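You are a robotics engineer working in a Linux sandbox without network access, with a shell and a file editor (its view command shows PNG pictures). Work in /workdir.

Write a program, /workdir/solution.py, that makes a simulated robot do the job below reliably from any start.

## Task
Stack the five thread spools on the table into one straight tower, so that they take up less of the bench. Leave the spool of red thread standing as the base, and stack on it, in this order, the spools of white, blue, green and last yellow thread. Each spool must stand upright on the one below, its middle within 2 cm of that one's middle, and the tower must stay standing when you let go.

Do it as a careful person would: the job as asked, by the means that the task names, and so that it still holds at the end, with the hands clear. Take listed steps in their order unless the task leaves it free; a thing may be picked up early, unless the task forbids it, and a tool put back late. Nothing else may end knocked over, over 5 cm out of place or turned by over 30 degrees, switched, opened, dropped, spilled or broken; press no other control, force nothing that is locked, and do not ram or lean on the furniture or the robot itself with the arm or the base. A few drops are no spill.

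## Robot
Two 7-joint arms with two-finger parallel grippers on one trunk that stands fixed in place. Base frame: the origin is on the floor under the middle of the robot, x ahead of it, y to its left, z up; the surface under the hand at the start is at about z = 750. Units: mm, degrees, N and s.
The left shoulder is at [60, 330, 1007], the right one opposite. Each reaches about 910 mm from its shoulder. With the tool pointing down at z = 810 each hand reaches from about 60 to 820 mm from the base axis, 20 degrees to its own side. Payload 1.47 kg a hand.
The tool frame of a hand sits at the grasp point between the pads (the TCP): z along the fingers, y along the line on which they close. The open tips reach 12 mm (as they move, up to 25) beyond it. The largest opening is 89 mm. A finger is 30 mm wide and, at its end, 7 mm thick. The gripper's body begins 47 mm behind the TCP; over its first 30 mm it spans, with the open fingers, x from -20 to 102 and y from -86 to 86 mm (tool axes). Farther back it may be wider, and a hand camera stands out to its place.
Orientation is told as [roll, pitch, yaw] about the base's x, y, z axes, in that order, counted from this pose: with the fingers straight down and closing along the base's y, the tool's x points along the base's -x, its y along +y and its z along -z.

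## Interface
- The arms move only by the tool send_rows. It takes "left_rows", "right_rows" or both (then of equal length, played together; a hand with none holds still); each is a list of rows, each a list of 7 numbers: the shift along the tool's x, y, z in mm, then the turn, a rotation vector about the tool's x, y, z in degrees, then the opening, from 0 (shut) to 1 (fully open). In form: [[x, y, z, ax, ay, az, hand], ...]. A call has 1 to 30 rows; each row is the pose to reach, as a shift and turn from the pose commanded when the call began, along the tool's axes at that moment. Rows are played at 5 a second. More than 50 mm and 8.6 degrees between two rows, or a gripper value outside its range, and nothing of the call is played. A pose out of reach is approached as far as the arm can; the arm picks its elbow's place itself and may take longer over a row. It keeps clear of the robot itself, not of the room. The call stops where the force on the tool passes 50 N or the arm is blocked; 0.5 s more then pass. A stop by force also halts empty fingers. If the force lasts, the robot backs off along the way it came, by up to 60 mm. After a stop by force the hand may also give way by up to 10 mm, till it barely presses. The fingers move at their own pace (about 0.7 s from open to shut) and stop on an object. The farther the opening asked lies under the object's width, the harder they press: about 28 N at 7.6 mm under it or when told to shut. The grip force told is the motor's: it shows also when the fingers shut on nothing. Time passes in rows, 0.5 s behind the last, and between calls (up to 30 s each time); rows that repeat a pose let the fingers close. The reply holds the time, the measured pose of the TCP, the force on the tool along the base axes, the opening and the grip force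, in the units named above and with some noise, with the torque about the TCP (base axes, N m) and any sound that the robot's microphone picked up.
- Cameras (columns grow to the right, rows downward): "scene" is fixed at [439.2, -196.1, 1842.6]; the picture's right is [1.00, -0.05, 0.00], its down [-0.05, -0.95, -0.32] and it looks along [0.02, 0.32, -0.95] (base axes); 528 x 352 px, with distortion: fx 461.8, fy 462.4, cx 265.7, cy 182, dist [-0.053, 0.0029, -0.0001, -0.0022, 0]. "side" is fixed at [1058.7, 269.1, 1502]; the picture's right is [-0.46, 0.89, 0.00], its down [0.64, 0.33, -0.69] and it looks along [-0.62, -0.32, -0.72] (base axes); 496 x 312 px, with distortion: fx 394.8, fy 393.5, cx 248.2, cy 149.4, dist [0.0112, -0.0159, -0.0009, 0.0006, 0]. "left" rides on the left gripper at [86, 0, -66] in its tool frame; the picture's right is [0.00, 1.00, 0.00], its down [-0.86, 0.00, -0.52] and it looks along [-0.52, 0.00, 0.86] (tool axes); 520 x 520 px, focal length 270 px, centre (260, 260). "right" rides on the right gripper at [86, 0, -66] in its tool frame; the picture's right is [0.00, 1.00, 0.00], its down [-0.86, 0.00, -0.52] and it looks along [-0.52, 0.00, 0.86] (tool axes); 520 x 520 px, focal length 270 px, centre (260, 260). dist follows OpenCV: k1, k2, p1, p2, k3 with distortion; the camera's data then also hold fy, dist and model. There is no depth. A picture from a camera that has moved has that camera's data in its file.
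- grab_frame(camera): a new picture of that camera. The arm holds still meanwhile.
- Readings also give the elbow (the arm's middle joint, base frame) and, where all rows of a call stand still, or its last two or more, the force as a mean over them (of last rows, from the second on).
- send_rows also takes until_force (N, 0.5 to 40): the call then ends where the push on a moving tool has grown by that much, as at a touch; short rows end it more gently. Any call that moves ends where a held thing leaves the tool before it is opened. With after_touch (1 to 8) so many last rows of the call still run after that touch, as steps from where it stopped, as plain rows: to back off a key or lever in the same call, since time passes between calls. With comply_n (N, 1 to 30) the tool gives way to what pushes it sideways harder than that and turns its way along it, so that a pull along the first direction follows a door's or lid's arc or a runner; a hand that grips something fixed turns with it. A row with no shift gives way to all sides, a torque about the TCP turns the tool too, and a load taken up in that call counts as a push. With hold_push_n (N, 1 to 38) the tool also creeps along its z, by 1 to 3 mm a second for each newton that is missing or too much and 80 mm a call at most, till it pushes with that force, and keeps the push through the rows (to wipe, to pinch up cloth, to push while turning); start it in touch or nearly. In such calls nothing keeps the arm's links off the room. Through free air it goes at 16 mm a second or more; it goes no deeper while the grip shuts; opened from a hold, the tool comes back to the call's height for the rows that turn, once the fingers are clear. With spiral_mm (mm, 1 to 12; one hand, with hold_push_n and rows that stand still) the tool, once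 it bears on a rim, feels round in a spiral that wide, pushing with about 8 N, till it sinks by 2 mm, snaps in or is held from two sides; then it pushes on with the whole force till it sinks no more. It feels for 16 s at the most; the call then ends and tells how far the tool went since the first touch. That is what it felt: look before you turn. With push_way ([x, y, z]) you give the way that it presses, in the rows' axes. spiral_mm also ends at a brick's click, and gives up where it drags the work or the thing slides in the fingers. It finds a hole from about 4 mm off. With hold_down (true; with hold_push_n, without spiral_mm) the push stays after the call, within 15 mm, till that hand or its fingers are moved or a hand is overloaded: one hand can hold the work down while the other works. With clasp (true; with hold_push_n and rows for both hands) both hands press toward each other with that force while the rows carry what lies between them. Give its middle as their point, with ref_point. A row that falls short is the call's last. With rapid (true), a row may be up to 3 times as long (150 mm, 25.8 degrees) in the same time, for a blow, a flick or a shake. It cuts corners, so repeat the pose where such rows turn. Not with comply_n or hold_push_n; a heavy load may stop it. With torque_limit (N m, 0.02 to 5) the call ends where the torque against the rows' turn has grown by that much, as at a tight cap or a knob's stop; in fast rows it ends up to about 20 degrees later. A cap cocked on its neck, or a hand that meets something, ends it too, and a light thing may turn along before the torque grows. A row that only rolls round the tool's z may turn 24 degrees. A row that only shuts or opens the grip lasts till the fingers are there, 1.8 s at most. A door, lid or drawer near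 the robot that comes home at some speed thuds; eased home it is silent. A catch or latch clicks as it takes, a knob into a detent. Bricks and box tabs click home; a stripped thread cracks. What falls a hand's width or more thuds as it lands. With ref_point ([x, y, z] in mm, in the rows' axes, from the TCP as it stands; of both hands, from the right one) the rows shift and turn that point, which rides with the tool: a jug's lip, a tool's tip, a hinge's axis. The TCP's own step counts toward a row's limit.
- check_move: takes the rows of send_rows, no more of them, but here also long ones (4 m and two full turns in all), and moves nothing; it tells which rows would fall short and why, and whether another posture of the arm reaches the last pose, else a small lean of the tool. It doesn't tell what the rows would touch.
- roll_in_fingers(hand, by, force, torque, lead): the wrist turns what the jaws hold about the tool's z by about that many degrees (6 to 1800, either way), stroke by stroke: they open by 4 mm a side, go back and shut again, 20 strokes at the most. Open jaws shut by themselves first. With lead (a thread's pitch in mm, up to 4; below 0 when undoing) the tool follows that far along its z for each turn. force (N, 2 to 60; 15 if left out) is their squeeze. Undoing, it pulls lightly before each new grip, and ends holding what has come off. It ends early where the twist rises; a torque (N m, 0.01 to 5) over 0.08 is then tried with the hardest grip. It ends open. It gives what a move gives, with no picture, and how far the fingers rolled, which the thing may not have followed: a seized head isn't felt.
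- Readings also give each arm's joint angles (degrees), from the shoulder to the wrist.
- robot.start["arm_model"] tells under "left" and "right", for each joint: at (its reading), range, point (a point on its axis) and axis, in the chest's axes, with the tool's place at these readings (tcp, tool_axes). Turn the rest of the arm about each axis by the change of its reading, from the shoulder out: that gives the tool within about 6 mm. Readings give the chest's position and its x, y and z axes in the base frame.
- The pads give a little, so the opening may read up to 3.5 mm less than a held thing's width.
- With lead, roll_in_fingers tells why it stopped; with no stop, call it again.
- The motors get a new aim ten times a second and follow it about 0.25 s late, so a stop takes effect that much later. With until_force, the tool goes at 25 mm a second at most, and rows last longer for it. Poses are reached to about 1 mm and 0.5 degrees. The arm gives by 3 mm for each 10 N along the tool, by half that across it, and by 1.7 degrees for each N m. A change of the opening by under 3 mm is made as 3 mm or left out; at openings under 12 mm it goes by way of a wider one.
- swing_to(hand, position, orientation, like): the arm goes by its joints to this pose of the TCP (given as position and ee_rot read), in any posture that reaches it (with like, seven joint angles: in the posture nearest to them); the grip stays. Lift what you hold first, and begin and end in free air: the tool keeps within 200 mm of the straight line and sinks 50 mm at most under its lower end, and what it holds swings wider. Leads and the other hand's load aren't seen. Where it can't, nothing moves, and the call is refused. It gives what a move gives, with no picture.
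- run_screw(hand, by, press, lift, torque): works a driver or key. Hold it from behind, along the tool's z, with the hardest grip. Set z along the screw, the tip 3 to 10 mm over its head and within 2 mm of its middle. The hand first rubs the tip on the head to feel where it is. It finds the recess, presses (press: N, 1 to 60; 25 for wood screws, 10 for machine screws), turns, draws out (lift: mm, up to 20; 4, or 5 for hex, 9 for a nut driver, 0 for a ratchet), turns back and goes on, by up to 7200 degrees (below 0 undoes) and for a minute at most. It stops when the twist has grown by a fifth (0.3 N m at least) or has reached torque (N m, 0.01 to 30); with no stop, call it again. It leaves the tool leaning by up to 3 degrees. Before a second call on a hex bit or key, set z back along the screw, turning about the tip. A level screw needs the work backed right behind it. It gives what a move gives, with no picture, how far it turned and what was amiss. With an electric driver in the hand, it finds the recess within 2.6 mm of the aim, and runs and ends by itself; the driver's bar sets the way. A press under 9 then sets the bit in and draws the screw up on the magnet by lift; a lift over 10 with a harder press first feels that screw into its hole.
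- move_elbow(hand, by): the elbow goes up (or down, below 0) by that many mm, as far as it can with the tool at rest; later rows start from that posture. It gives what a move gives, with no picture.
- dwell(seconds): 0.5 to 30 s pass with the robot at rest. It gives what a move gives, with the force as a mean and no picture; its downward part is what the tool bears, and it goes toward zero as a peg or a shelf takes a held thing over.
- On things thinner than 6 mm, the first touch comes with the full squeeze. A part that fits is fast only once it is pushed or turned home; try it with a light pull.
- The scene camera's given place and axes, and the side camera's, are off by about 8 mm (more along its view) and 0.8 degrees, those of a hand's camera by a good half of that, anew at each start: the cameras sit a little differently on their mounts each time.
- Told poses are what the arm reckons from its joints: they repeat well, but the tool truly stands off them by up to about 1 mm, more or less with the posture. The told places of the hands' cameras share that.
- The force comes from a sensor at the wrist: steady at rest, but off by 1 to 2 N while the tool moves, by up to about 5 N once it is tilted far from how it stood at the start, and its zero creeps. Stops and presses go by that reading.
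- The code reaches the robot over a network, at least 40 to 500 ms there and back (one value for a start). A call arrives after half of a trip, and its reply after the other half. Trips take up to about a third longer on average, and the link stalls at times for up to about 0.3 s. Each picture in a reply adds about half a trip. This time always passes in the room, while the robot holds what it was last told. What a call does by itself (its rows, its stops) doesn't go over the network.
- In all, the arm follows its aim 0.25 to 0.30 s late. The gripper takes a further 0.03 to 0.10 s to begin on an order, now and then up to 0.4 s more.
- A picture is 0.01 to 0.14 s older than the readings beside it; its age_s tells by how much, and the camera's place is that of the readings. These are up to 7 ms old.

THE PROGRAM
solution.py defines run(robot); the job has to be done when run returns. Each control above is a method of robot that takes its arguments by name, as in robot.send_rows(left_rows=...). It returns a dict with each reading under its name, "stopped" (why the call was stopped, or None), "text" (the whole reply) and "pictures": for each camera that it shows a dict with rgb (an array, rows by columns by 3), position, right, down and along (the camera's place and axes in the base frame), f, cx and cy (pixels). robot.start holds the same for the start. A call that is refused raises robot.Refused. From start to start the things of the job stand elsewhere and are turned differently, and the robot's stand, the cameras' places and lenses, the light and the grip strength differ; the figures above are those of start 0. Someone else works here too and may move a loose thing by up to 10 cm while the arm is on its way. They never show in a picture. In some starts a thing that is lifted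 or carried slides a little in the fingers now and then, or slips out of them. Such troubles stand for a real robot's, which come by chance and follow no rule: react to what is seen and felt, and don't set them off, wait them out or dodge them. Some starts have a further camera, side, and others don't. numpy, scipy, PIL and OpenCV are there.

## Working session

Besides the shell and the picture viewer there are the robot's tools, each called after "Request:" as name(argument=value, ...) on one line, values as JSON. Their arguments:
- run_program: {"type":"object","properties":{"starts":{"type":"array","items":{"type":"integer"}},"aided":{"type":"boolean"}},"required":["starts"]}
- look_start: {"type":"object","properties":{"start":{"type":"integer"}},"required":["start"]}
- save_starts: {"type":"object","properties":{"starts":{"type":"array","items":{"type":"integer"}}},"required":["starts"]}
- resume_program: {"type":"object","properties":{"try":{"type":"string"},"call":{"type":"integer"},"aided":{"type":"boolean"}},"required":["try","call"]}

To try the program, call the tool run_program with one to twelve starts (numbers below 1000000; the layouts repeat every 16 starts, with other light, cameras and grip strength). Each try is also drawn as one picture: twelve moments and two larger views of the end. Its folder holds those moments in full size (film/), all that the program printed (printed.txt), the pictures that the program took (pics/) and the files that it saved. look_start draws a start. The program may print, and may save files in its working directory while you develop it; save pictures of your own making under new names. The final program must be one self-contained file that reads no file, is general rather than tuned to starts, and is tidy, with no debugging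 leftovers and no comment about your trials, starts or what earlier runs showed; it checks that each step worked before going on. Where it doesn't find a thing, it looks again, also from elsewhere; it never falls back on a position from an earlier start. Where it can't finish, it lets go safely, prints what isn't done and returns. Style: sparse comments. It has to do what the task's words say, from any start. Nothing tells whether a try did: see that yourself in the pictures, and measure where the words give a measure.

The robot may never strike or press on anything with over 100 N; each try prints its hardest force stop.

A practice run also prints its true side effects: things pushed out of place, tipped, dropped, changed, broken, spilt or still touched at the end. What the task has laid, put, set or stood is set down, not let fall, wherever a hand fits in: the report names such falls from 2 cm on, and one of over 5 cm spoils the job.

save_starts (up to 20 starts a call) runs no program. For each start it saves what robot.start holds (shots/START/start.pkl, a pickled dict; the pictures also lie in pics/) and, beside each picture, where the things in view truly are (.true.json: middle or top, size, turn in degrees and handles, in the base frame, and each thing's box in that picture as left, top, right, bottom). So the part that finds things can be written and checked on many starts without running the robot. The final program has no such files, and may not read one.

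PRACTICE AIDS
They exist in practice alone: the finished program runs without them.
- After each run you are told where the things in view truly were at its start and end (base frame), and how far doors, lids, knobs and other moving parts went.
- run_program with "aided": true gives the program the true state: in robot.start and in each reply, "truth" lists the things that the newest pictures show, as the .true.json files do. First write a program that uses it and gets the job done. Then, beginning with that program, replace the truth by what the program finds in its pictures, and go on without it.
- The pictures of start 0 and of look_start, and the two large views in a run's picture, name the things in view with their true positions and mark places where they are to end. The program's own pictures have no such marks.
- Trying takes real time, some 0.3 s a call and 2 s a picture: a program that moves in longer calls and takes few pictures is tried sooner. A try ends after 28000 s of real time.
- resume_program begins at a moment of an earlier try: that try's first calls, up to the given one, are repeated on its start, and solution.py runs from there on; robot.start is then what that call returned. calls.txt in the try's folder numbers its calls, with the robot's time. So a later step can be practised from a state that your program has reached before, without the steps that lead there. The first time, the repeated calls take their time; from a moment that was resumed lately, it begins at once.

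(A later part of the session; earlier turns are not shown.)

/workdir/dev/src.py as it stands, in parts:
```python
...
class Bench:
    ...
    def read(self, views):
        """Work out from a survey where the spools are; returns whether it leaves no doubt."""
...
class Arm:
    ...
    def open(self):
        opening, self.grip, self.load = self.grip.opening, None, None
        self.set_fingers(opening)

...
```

View /workdir/runs/016_start321/film.png

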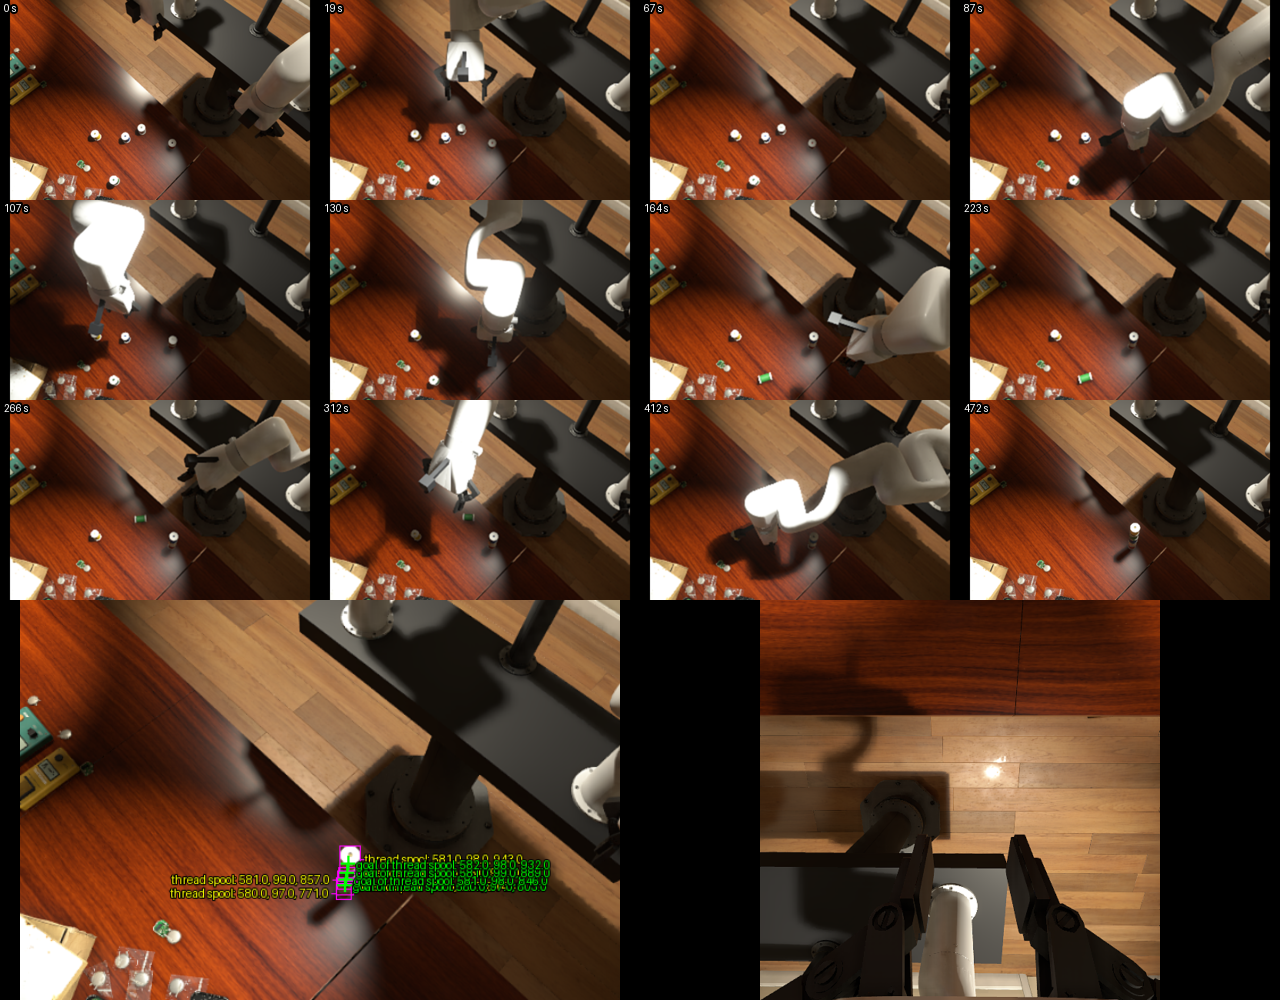

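Request:
run_program(starts=[408,409,410,411,424,425,426,427,404,407,422,429])

```text
start 408: the program ran to its end; ended at 195 s after 102 calls; force stops 0; side effects: none; picture: runs/017_start408/film.png
truly, at the start (base frame, mm): thread spool middle [539.0, -156.0, 771.0], turned 115.0 degrees; thread spool middle [635.0, -176.0, 771.0], turned -79.0 degrees; thread spool middle [802.0, -79.0, 771.0], turned 71.0 degrees; thread spool middle [616.0, 21.0, 771.0], turned -105.0 degrees; thread spool middle [585.0, -36.0, 771.0], turned -114.0 degrees; bare sensor board middle [722.0, -397.0, 753.0], turned -95.0 degrees; tester button middle [750.0, -443.0, 774.0], slid to -0.0 (shut 0.0, open 2.0); new coin cell middle [711.0, -502.0, 753.0], turned -50.0 degrees
truly, at the end (base frame, mm): thread spool middle [635.0, -175.0, 814.0], turned 111.0 degrees; thread spool middle [635.0, -176.0, 771.0], turned -79.0 degrees; thread spool middle [636.0, -176.0, 857.0], turned 89.0 degrees; thread spool middle [635.0, -175.0, 900.0], turned -122.0 degrees; thread spool middle [635.0, -175.0, 943.0], turned -128.0 degrees
truly, parts that move: tester button slides from 0 (shut) to 2 (open) mm: -0 at the start, -0 to -0 on the way, -0 at the end; spares box lid turns from 0 (shut) to 150 (open) degrees: -0 at the start, -0 to -0 on the way, -0 at the end; zip bag flap turns from 0 (shut) to 120 (open) degrees: -0 at the start, -0 to -0 on the way, -0 at the end; valve nut turns from 0 (shut) to 720 (open) degrees: 0 at the start, 0 to 0 on the way, 0 at the end; zip bag flap turns from 0 (shut) to 120 (open) degrees: -0 at the start, -0 to -0 on the way, -0 at the end; zip bag flap turns from 0 (shut) to 120 (open) degrees: -0 at the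 start, -0 to -0 on the way, -0 at the end; reader switch slides from 0 (shut) to 12 (open) mm: 0 at the start, 0 to 0 on the way, 0 at the end; parcel box lid turns from 0 (shut) to 150 (open) degrees: -0 at the start, -0 to -0 on the way, -0 at the end
The tower stands: red, white, blue, green, yellow.

start 409: the program ran to its end; ended at 184 s after 101 calls; force stops 0; side effects: none; picture: runs/017_start409/film.png
truly, at the start (base frame, mm): thread spool middle [727.0, -106.0, 771.0], turned -16.0 degrees; thread spool middle [594.0, -116.0, 771.0], turned -103.0 degrees; thread spool middle [676.0, 196.0, 771.0], turned -136.0 degrees; thread spool middle [674.0, 140.0, 771.0], turned -140.0 degrees; thread spool middle [694.0, 14.0, 771.0], turned 136.0 degrees
truly, at the end (base frame, mm): thread spool middle [594.0, -116.0, 814.0], turned -13.0 degrees; thread spool middle [594.0, -116.0, 771.0], turned -103.0 degrees; thread spool middle [594.0, -115.0, 857.0], turned -104.0 degrees; thread spool middle [593.0, -116.0, 900.0], turned -162.0 degrees; thread spool middle [593.0, -116.0, 943.0], turned 123.0 degrees
truly, parts that move: spares box lid turns from 0 (shut) to 150 (open) degrees: -0 at the start, -0 to -0 on the way, -0 at the end; zip bag flap turns from 0 (shut) to 120 (open) degrees: -0 at the start, -0 to -0 on the way, -0 at the end; valve nut turns from 0 (shut) to 720 (open) degrees: 0 at the start, 0 to 0 on the way, 0 at the end; zip bag flap turns from 0 (shut) to 120 (open) degrees: -0 at the start, -0 to -0 on the way, -0 at the end; zip bag flap turns from 0 (shut) to 120 (open) degrees: -0 at the start, -0 to -0 on the way, -0 at the end
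The tower stands: red, white, blue, green, yellow.

start 410: the program ran to its end; ended at 294 s after 133 calls; force stops 0; side effects: none; picture: runs/017_start410/film.png
truly, at the start (base frame, mm): thread spool middle [831.0, 170.0, 771.0], turned 175.0 degrees; thread spool middle [608.0, -113.0, 771.0], turned -98.0 degrees; thread spool middle [807.0, 104.0, 771.0], turned -126.0 degrees; thread spool middle [607.0, 8.0, 771.0], turned -125.0 degrees; thread spool middle [641.0, 195.0, 771.0], turned 109.0 degrees
truly, at the end (base frame, mm): thread spool middle [609.0, -114.0, 814.0], turned 177.0 degrees; thread spool middle [608.0, -113.0, 771.0], turned -98.0 degrees; thread spool middle [609.0, -112.0, 857.0], turned -153.0 degrees; thread spool middle [609.0, -112.0, 900.0], turned -135.0 degrees; thread spool middle [609.0, -112.0, 943.0], turned 83.0 degrees
truly, parts that move: spares box lid turns from 0 (shut) to 150 (open) degrees: -0 at the start, -0 to -0 on the way, -0 at the end; zip bag flap turns from 0 (shut) to 120 (open) degrees: -0 at the start, -0 to -0 on the way, -0 at the end; zip bag flap turns from 0 (shut) to 120 (open) degrees: -0 at the start, -0 to -0 on the way, -0 at the end; valve nut turns from 0 (shut) to 720 (open) degrees: 0 at the start, 0 to 0 on the way, 0 at the end; tester button slides from 0 (shut) to 2 (open) mm: -0 at the start, -0 to -0 on the way, -0 at the end; zip bag flap turns from 0 (shut) to 120 (open) degrees: -0 at the start, -0 to -0 on the way, -0 at the end; zip bag flap turns from 0 (shut) to 120 (open) degrees: -0 at the start, -0 to -0 on the way, -0 at the end
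Looking again: the spool is not the one expected under the hand.
The tower stands: red, white, blue, green, yellow.

start 411: the program ran to its end; ended at 197 s after 104 calls; force stops 0; side effects: none; picture: runs/017_start411/film.png
truly, at the start (base frame, mm): thread spool middle [617.0, -126.0, 771.0], turned 143.0 degrees; thread spool middle [691.0, 103.0, 771.0], turned -8.0 degrees; thread spool middle [765.0, -39.0, 771.0], turned 95.0 degrees; thread spool middle [587.0, 170.0, 771.0], turned -120.0 degrees; thread spool middle [729.0, 23.0, 771.0], turned 51.0 degrees
truly, at the end (base frame, mm): thread spool middle [691.0, 102.0, 814.0], turned 163.0 degrees; thread spool middle [691.0, 103.0, 771.0], turned -8.0 degrees; thread spool middle [690.0, 103.0, 857.0], turned 62.0 degrees; thread spool middle [691.0, 103.0, 900.0], turned -137.0 degrees; thread spool middle [692.0, 104.0, 943.0], turned 28.0 degrees
truly, parts that move: spares box lid turns from 0 (shut) to 150 (open) degrees: -0 at the start, -0 to -0 on the way, -0 at the end; zip bag flap turns from 0 (shut) to 120 (open) degrees: -0 at the start, -0 to -0 on the way, -0 at the end; valve nut turns from 0 (shut) to 720 (open) degrees: 0 at the start, 0 to 0 on the way, 0 at the end; zip bag flap turns from 0 (shut) to 120 (open) degrees: -0 at the start, -0 to -0 on the way, -0 at the end; zip bag flap turns from 0 (shut) to 120 (open) degrees: -0 at the start, -0 to -0 on the way, -0 at the end; tester button slides from 0 (shut) to 2 (open) mm: -0 at the start, -0 to -0 on the way, -0 at the end; zip bag flap turns from 0 (shut) to 120 (open) degrees: -0 at the start, -0 to -0 on the way, -0 at the end
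The tower stands: red, white, blue, green, yellow.

start 424: the program ran to its end; ended at 192 s after 102 calls; force stops 0; side effects: none; picture: runs/017_start424/film.png
truly, at the start (base frame, mm): thread spool middle [539.0, -156.0, 771.0], turned 115.0 degrees; thread spool middle [635.0, -176.0, 771.0], turned -79.0 degrees; thread spool middle [802.0, -79.0, 771.0], turned 71.0 degrees; thread spool middle [616.0, 21.0, 771.0], turned -105.0 degrees; thread spool middle [585.0, -36.0, 771.0], turned -114.0 degrees; spares box lid middle [820.0, 326.0, 898.0], turned to -0.0 degrees (shut 0.0, open 150.0)
truly, at the end (base frame, mm): thread spool middle [634.0, -176.0, 814.0], turned 110.0 degrees; thread spool middle [635.0, -176.0, 771.0], turned -79.0 degrees; thread spool middle [636.0, -176.0, 857.0], turned 89.0 degrees; thread spool middle [636.0, -177.0, 900.0], turned -122.0 degrees; thread spool middle [636.0, -176.0, 943.0], turned -128.0 degrees
truly, parts that move: spares box lid turns from 0 (shut) to 150 (open) degrees: -0 at the start, -0 to -0 on the way, -0 at the end; zip bag flap turns from 0 (shut) to 120 (open) degrees: -0 at the start, -0 to -0 on the way, -0 at the end; valve nut turns from 0 (shut) to 720 (open) degrees: 0 at the start, 0 to 0 on the way, 0 at the end; zip bag flap turns from 0 (shut) to 120 (open) degrees: -0 at the start, -0 to -0 on the way, -0 at the end; zip bag flap turns from 0 (shut) to 120 (open) degrees: -0 at the start, -0 to -0 on the way, -0 at the end; tester button slides from 0 (shut) to 2 (open) mm: -0 at the start, -0 to -0 on the way, -0 at the end; reader switch slides from 0 (shut) to 12 (open) mm: 0 at the start, 0 to 0 on the way, 0 at the end; parcel box lid turns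 from 0 (shut) to 150 (open) degrees: -0 at the start, -0 to -0 on the way, -0 at the end
The tower stands: red, white, blue, green, yellow.

start 425: the program ran to its end; ended at 238 s after 132 calls; force stops 0; side effects: none; picture: runs/017_start425/film.png
truly, at the start (base frame, mm): thread spool middle [727.0, -106.0, 771.0], turned -16.0 degrees; thread spool middle [594.0, -116.0, 771.0], turned -103.0 degrees; thread spool middle [676.0, 196.0, 771.0], turned -136.0 degrees; thread spool middle [674.0, 140.0, 771.0], turned -140.0 degrees; thread spool middle [694.0, 14.0, 771.0], turned 136.0 degrees; spares box lid middle [920.0, 276.0, 898.0], turned to -0.0 degrees (shut 0.0, open 150.0)
truly, at the end (base frame, mm): thread spool middle [594.0, -117.0, 814.0], turned -13.0 degrees; thread spool middle [594.0, -116.0, 771.0], turned -103.0 degrees; thread spool middle [595.0, -117.0, 857.0], turned -165.0 degrees; thread spool middle [594.0, -117.0, 900.0], turned -162.0 degrees; thread spool middle [595.0, -117.0, 943.0], turned 122.0 degrees
truly, parts that move: spares box lid turns from 0 (shut) to 150 (open) degrees: -0 at the start, -0 to -0 on the way, -0 at the end; zip bag flap turns from 0 (shut) to 120 (open) degrees: -0 at the start, -0 to -0 on the way, -0 at the end; valve nut turns from 0 (shut) to 720 (open) degrees: 0 at the start, 0 to 0 on the way, 0 at the end; zip bag flap turns from 0 (shut) to 120 (open) degrees: -0 at the start, -0 to -0 on the way, -0 at the end; zip bag flap turns from 0 (shut) to 120 (open) degrees: -0 at the start, -0 to -0 on the way, -0 at the end; zip bag flap turns from 0 (shut) to 120 (open) degrees: -0 at the start, -0 to -0 on the way, -0 at the end
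Looking again: the spool is not the one expected under the hand.
The tower stands: red, white, blue, green, yellow.

start 426: the program ran to its end; ended at 193 s after 103 calls; force stops 0; side effects: none; picture: runs/017_start426/film.png
truly, at the start (base frame, mm): thread spool middle [831.0, 170.0, 771.0], turned 175.0 degrees; thread spool middle [608.0, -113.0, 771.0], turned -98.0 degrees; thread spool middle [807.0, 104.0, 771.0], turned -126.0 degrees; thread spool middle [607.0, 8.0, 771.0], turned -125.0 degrees; thread spool middle [641.0, 195.0, 771.0], turned 109.0 degrees
truly, at the end (base frame, mm): thread spool middle [608.0, -115.0, 814.0], turned 178.0 degrees; thread spool middle [608.0, -113.0, 771.0], turned -98.0 degrees; thread spool middle [608.0, -115.0, 857.0], turned -148.0 degrees; thread spool middle [609.0, -114.0, 900.0], turned -135.0 degrees; thread spool middle [609.0, -114.0, 943.0], turned 83.0 degrees
truly, parts that move: spares box lid turns from 0 (shut) to 150 (open) degrees: -0 at the start, -0 to -0 on the way, -0 at the end; zip bag flap turns from 0 (shut) to 120 (open) degrees: -0 at the start, -0 to -0 on the way, -0 at the end; valve nut turns from 0 (shut) to 720 (open) degrees: 0 at the start, 0 to 0 on the way, 0 at the end; zip bag flap turns from 0 (shut) to 120 (open) degrees: -0 at the start, -0 to -0 on the way, -0 at the end; zip bag flap turns from 0 (shut) to 120 (open) degrees: -0 at the start, -0 to -0 on the way, -0 at the end; tester button slides from 0 (shut) to 2 (open) mm: -0 at the start, -0 to -0 on the way, -0 at the end; zip bag flap turns from 0 (shut) to 120 (open) degrees: -0 at the start, -0 to -0 on the way, -0 at the end
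The tower stands: red, white, blue, green, yellow.

start 427: the program ran to its end; ended at 266 s after 132 calls; force stops 0; side effects: none; picture: runs/017_start427/film.png
truly, at the start (base frame, mm): thread spool middle [617.0, -126.0, 771.0], turned 143.0 degrees; thread spool middle [691.0, 103.0, 771.0], turned -8.0 degrees; thread spool middle [765.0, -39.0, 771.0], turned 95.0 degrees; thread spool middle [587.0, 170.0, 771.0], turned -120.0 degrees; thread spool middle [729.0, 23.0, 771.0], turned 51.0 degrees; bare sensor board middle [722.0, -397.0, 753.0], turned -95.0 degrees; spares box lid middle [820.0, 326.0, 898.0], turned to -0.0 degrees (shut 0.0, open 150.0)
truly, at the end (base frame, mm): thread spool middle [691.0, 102.0, 814.0], turned 159.0 degrees; thread spool middle [691.0, 103.0, 771.0], turned -7.0 degrees; thread spool middle [692.0, 101.0, 857.0], turned 103.0 degrees; thread spool middle [692.0, 101.0, 900.0], turned -137.0 degrees; thread spool middle [692.0, 101.0, 943.0], turned 27.0 degrees
truly, parts that move: spares box lid turns from 0 (shut) to 150 (open) degrees: -0 at the start, -0 to -0 on the way, -0 at the end; zip bag flap turns from 0 (shut) to 120 (open) degrees: -0 at the start, -0 to -0 on the way, -0 at the end; valve nut turns from 0 (shut) to 720 (open) degrees: 0 at the start, 0 to 0 on the way, 0 at the end; zip bag flap turns from 0 (shut) to 120 (open) degrees: -0 at the start, -0 to -0 on the way, -0 at the end; zip bag flap turns from 0 (shut) to 120 (open) degrees: -0 at the start, -0 to -0 on the way, -0 at the end; tester button slides from 0 (shut) to 2 (open) mm: -0 at the start, -0 to -0 on the way, -0 at the end; reader switch slides from 0 (shut) to 12 (open) mm: 0 at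 the start, 0 to 0 on the way, 0 at the end; zip bag flap turns from 0 (shut) to 120 (open) degrees: -0 at the start, -0 to -0 on the way, -0 at the end
Looking again: the spool is not the one expected under the hand.
The tower stands: red, white, blue, green, yellow.

start 404: the program ran to its end; ended at 730 s after 332 calls; force stops 0; side effects: none; picture: runs/017_start404/film.png
truly, at the start (base frame, mm): thread spool middle [880.0, -84.0, 771.0], turned -89.0 degrees; thread spool middle [808.0, 226.0, 771.0], turned 75.0 degrees; thread spool middle [670.0, -23.0, 771.0], turned -179.0 degrees; thread spool middle [796.0, 172.0, 771.0], turned -144.0 degrees; thread spool middle [712.0, -133.0, 771.0], turned 139.0 degrees
truly, at the end (base frame, mm): thread spool middle [808.0, 226.0, 814.0], turned 9.0 degrees; thread spool middle [808.0, 226.0, 771.0], turned 75.0 degrees; thread spool middle [809.0, 226.0, 857.0], turned -130.0 degrees; thread spool middle [808.0, 226.0, 900.0], turned -168.0 degrees; thread spool middle [808.0, 225.0, 943.0], turned 39.0 degrees
truly, parts that move: spares box lid turns from 0 (shut) to 150 (open) degrees: -0 at the start, -0 to -0 on the way, -0 at the end; zip bag flap turns from 0 (shut) to 120 (open) degrees: -0 at the start, -0 to -0 on the way, -0 at the end; valve nut turns from 0 (shut) to 720 (open) degrees: 0 at the start, 0 to 0 on the way, 0 at the end; zip bag flap turns from 0 (shut) to 120 (open) degrees: -0 at the start, -0 to -0 on the way, -0 at the end; zip bag flap turns from 0 (shut) to 120 (open) degrees: -0 at the start, -0 to -0 on the way, -0 at the end; tester button slides from 0 (shut) to 2 (open) mm: -0 at the start, -0 to -0 on the way, -0 at the end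; reader switch slides from 0 (shut) to 12 (open) mm: 0 at the start, 0 to 0 on the way, 0 at the end; parcel box lid turns from 0 (shut) to 150 (open) degrees: -0 at the start, -0 to -0 on the way, -0 at the end
Looking again: the spool is not the one expected under the hand.
Looking again: the spool slipped out of the fingers.
Looking again: the spool slipped out of the fingers.
The tower stands: red, white, blue, green, yellow.

start 407: the program ran to its end; ended at 872 s after 431 calls; force stops 0; side effects: none; picture: runs/017_start407/film.png
truly, at the start (base frame, mm): thread spool middle [727.0, -264.0, 771.0], turned 33.0 degrees; thread spool middle [460.0, -158.0, 771.0], turned -100.0 degrees; thread spool middle [654.0, 219.0, 771.0], turned -145.0 degrees; thread spool middle [486.0, -110.0, 771.0], turned -137.0 degrees; thread spool middle [573.0, -22.0, 771.0], turned -106.0 degrees; spares box lid middle [820.0, 326.0, 898.0], turned to -0.0 degrees (shut 0.0, open 150.0); empty sensor housing middle [840.0, 137.0, 763.0], turned -55.0 degrees; zip bag flap middle [826.0, 94.0, 752.0], turned to -0.0 degrees (shut 0.0, open 120.0); old coin cell middle [800.0, -6.0, 753.0], turned -77.0 degrees; spares box middle [822.0, 334.0, 825.0], turned -21.0 degrees; valve nut middle [852.0, 141.0, 764.0], turned to 0.0 degrees (shut 0.0, open 720.0); sensor board middle [806.0, -31.0, 753.0], turned -77.0 degrees; new coin cell middle [849.0, 65.0, 753.0], turned 28.0 degrees
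truly, at the end (base frame, mm): thread spool middle [460.0, -158.0, 814.0], turned 66.0 degrees; thread spool middle [460.0, -158.0, 771.0], turned -100.0 degrees; thread spool middle [459.0, -159.0, 857.0], turned 175.0 degrees; thread spool middle [459.0, -160.0, 900.0], turned -116.0 degrees; thread spool middle [459.0, -160.0, 943.0], turned -122.0 degrees
truly, parts that move: spares box lid turns from 0 (shut) to 150 (open) degrees: -0 at the start, -0 to -0 on the way, -0 at the end; zip bag flap turns from 0 (shut) to 120 (open) degrees: -0 at the start, -0 to -0 on the way, -0 at the end; valve nut turns from 0 (shut) to 720 (open) degrees: 0 at the start, 0 to 0 on the way, 0 at the end; zip bag flap turns from 0 (shut) to 120 (open) degrees: -0 at the start, -0 to -0 on the way, -0 at the end; zip bag flap turns from 0 (shut) to 120 (open) degrees: -0 at the start, -0 to -0 on the way, -0 at the end; tester button slides from 0 (shut) to 2 (open) mm: -0 at the start, -0 to -0 on the way, -0 at the end; reader switch slides from 0 (shut) to 12 (open) mm: 0 at the start, 0 to 0 on the way, 0 at the end; parcel box lid turns from 0 (shut) to 150 (open) degrees: -0 at the start, -0 to -0 on the way, -0 at the end
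Looking again: the spool is not the one expected under the hand.
Looking again: the spool slipped out of the fingers.
Looking again: the spool slipped out of the fingers.
Looking again: the spool slipped out of the fingers.
Looking again: the spool slipped out of the fingers.
Looking again: the spool slipped out of the fingers.
The tower stands: red, white, blue, green, yellow.

start 422: the program ran to its end; ended at 198 s after 102 calls; force stops 0; side effects: none; picture: runs/017_start422/film.png
truly, at the start (base frame, mm): thread spool middle [719.0, -235.0, 771.0], turned -100.0 degrees; thread spool middle [692.0, 215.0, 771.0], turned -64.0 degrees; thread spool middle [706.0, 311.0, 771.0], turned -40.0 degrees; thread spool middle [576.0, 76.0, 771.0], turned -176.0 degrees; thread spool middle [801.0, 22.0, 771.0], turned 154.0 degrees; bare sensor board middle [772.0, -397.0, 753.0], turned -95.0 degrees; tester button middle [800.0, -443.0, 774.0], slid to -0.0 (shut 0.0, open 2.0); new coin cell middle [761.0, -502.0, 753.0], turned -50.0 degrees; cell tester middle [850.0, -435.0, 764.0], turned -90.0 degrees; sensor board middle [856.0, -31.0, 753.0], turned -77.0 degrees; reader switch middle [809.0, -530.0, 777.0], slid to 0.0 (shut 0.0, open 12.0); old coin cell middle [850.0, -6.0, 753.0], turned -77.0 degrees
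truly, at the end (base frame, mm): thread spool middle [693.0, 215.0, 814.0], turned -67.0 degrees; thread spool middle [692.0, 215.0, 771.0], turned -64.0 degrees; thread spool middle [693.0, 215.0, 857.0], turned 12.0 degrees; thread spool middle [693.0, 216.0, 900.0], turned -161.0 degrees; thread spool middle [693.0, 216.0, 943.0], turned 166.0 degrees
truly, parts that move: tester button slides from 0 (shut) to 2 (open) mm: -0 at the start, -0 to -0 on the way, -0 at the end; reader switch slides from 0 (shut) to 12 (open) mm: 0 at the start, 0 to 0 on the way, 0 at the end; spares box lid turns from 0 (shut) to 150 (open) degrees: -0 at the start, -0 to -0 on the way, -0 at the end; zip bag flap turns from 0 (shut) to 120 (open) degrees: -0 at the start, -0 to -0 on the way, -0 at the end; valve nut turns from 0 (shut) to 720 (open) degrees: 0 at the start, 0 to 0 on the way, 0 at the end; zip bag flap turns from 0 (shut) to 120 (open) degrees: -0 at the start, -0 to -0 on the way, -0 at the end; zip bag flap turns from 0 (shut) to 120 (open) degrees: -0 at the start, -0 to -0 on the way, -0 at the end
The tower stands: red, white, blue, green, yellow.

start 429: the program ran to its end; ended at 184 s after 101 calls; force stops 0; side effects: none; picture: runs/017_start429/film.png
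truly, at the start (base frame, mm): thread spool middle [649.0, 43.0, 771.0], turned 45.0 degrees; thread spool middle [815.0, -161.0, 771.0], turned -60.0 degrees; thread spool middle [765.0, 20.0, 771.0], turned 103.0 degrees; thread spool middle [625.0, 317.0, 771.0], turned -61.0 degrees; thread spool middle [770.0, -227.0, 771.0], turned 114.0 degrees; spares box lid middle [870.0, 326.0, 898.0], turned to -0.0 degrees (shut 0.0, open 150.0)
truly, at the end (base frame, mm): thread spool middle [815.0, -160.0, 814.0], turned 25.0 degrees; thread spool middle [815.0, -161.0, 771.0], turned -60.0 degrees; thread spool middle [815.0, -159.0, 857.0], turned 90.0 degrees; thread spool middle [815.0, -158.0, 900.0], turned -96.0 degrees; thread spool middle [814.0, -159.0, 943.0], turned 118.0 degrees
truly, parts that move: spares box lid turns from 0 (shut) to 150 (open) degrees: -0 at the start, -0 to -0 on the way, -0 at the end; zip bag flap turns from 0 (shut) to 120 (open) degrees: -0 at the start, -0 to -0 on the way, -0 at the end; valve nut turns from 0 (shut) to 720 (open) degrees: 0 at the start, 0 to 0 on the way, 0 at the end; zip bag flap turns from 0 (shut) to 120 (open) degrees: -0 at the start, -0 to -0 on the way, -0 at the end; zip bag flap turns from 0 (shut) to 120 (open) degrees: -0 at the start, -0 to -0 on the way, -0 at the end; tester button slides from 0 (shut) to 2 (open) mm: -0 at the start, -0 to -0 on the way, -0 at the end; zip bag flap turns from 0 (shut) to 120 (open) degrees: -0 at the start, -0 to -0 on the way, -0 at the end; parcel box lid turns from 0 (shut) to 150 (open) degrees: -0 at the start, -0 to -0 on the way, -0 at the end
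The tower stands: red, white, blue, green, yellow.
```

```bash
cd /workdir && ls -l --time-style=full-iso solution.py dev/src.py && wc -l solution.py && (cmp solution.py dev/src.py && echo "identical to dev/src.py"); python3 -c "import ast;ast.parse(open('solution.py').read());print('parses')"; grep -nE "truth|open\(|imread|imwrite|pickle|np\.load|np\.save|DEBUG|debug" solution.py || echo "no truth/file/debug use"; grep -nE "^\s*(import|from) " solution.py; grep -n "#" solution.py
```

```text
-rw-r--r-- 1 agent agent 53111 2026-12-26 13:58:29.450573901 +0000 dev/src.py
-rw-r--r-- 1 agent agent 53111 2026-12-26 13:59:28.816843394 +0000 solution.py
1141 solution.py
identical to dev/src.py
parses
899:    def open(self):
1009:            arm.open()
1042:        arm.open()
1077:            arm.open()
6:from contextlib import suppress
7:from dataclasses import dataclass, field, replace
8:from functools import lru_cache
9:from itertools import product
11:import cv2
12:import numpy as np
13:from scipy import ndimage
14:from scipy.optimize import least_squares, linear_sum_assignment
15:from scipy.spatial.transform import Rotation
18:HUES = np.array([(1.1, 0.16), (0.37, 0.22), (-0.13, -0.35), (-0.22, 0.65), (0.49, 1.15)])  # log R/G, log G/B
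24:LIFT, HOVER, SAG = 55.0, 32.0, 27.0  # SAG: how far a spool can slide and still be held
25:FOUND, KEPT = 0.55, 0.45  # outline match for a new spool and for an expected one
29:# Poses of the left hand; the right hand mirrors them.
47:# Geometry
110:# The arm and hand
162:# Spools and how they look
170:    sightings: dict = field(default_factory=dict)  # view: pixel of the top
267:        # Edge directions as doubled angles, so that neither contrast nor its sign matters.
320:        scores = (agreement + 0.33 * edges[..., 2]).mean(axis=1)  # burnt-out parts may hide an edge
359:        facing, share = (0.7, 1) if spool.standing else (0.4, 0.33)  # a lying spool's top may be burnt out
365:        shade = np.log((colour[1] + 8) / 55) * np.array([0.25, 0.1])  # shaded thread is lit by the reddish table
369:# What is known of the table
381:        self.slack = 0  # how much of the map's built-in margin may be used up
516:        if len(spools) >= len(ORDER):  # only make sure that none of these is really lying
542:        height[(np.bincount(things.ravel())[things] < 24) & (height > 40)] = 40  # a speck of glare is no post
571:# Planning
646:    IDEAL, TIGHT = 30, 10  # the merits of a pose with plenty of room and of one with hardly any
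722:        if spool is self.bench.spools.get(ORDER[0]) and place is not None:  # a fallen base goes back to its place
826:# Acting
```

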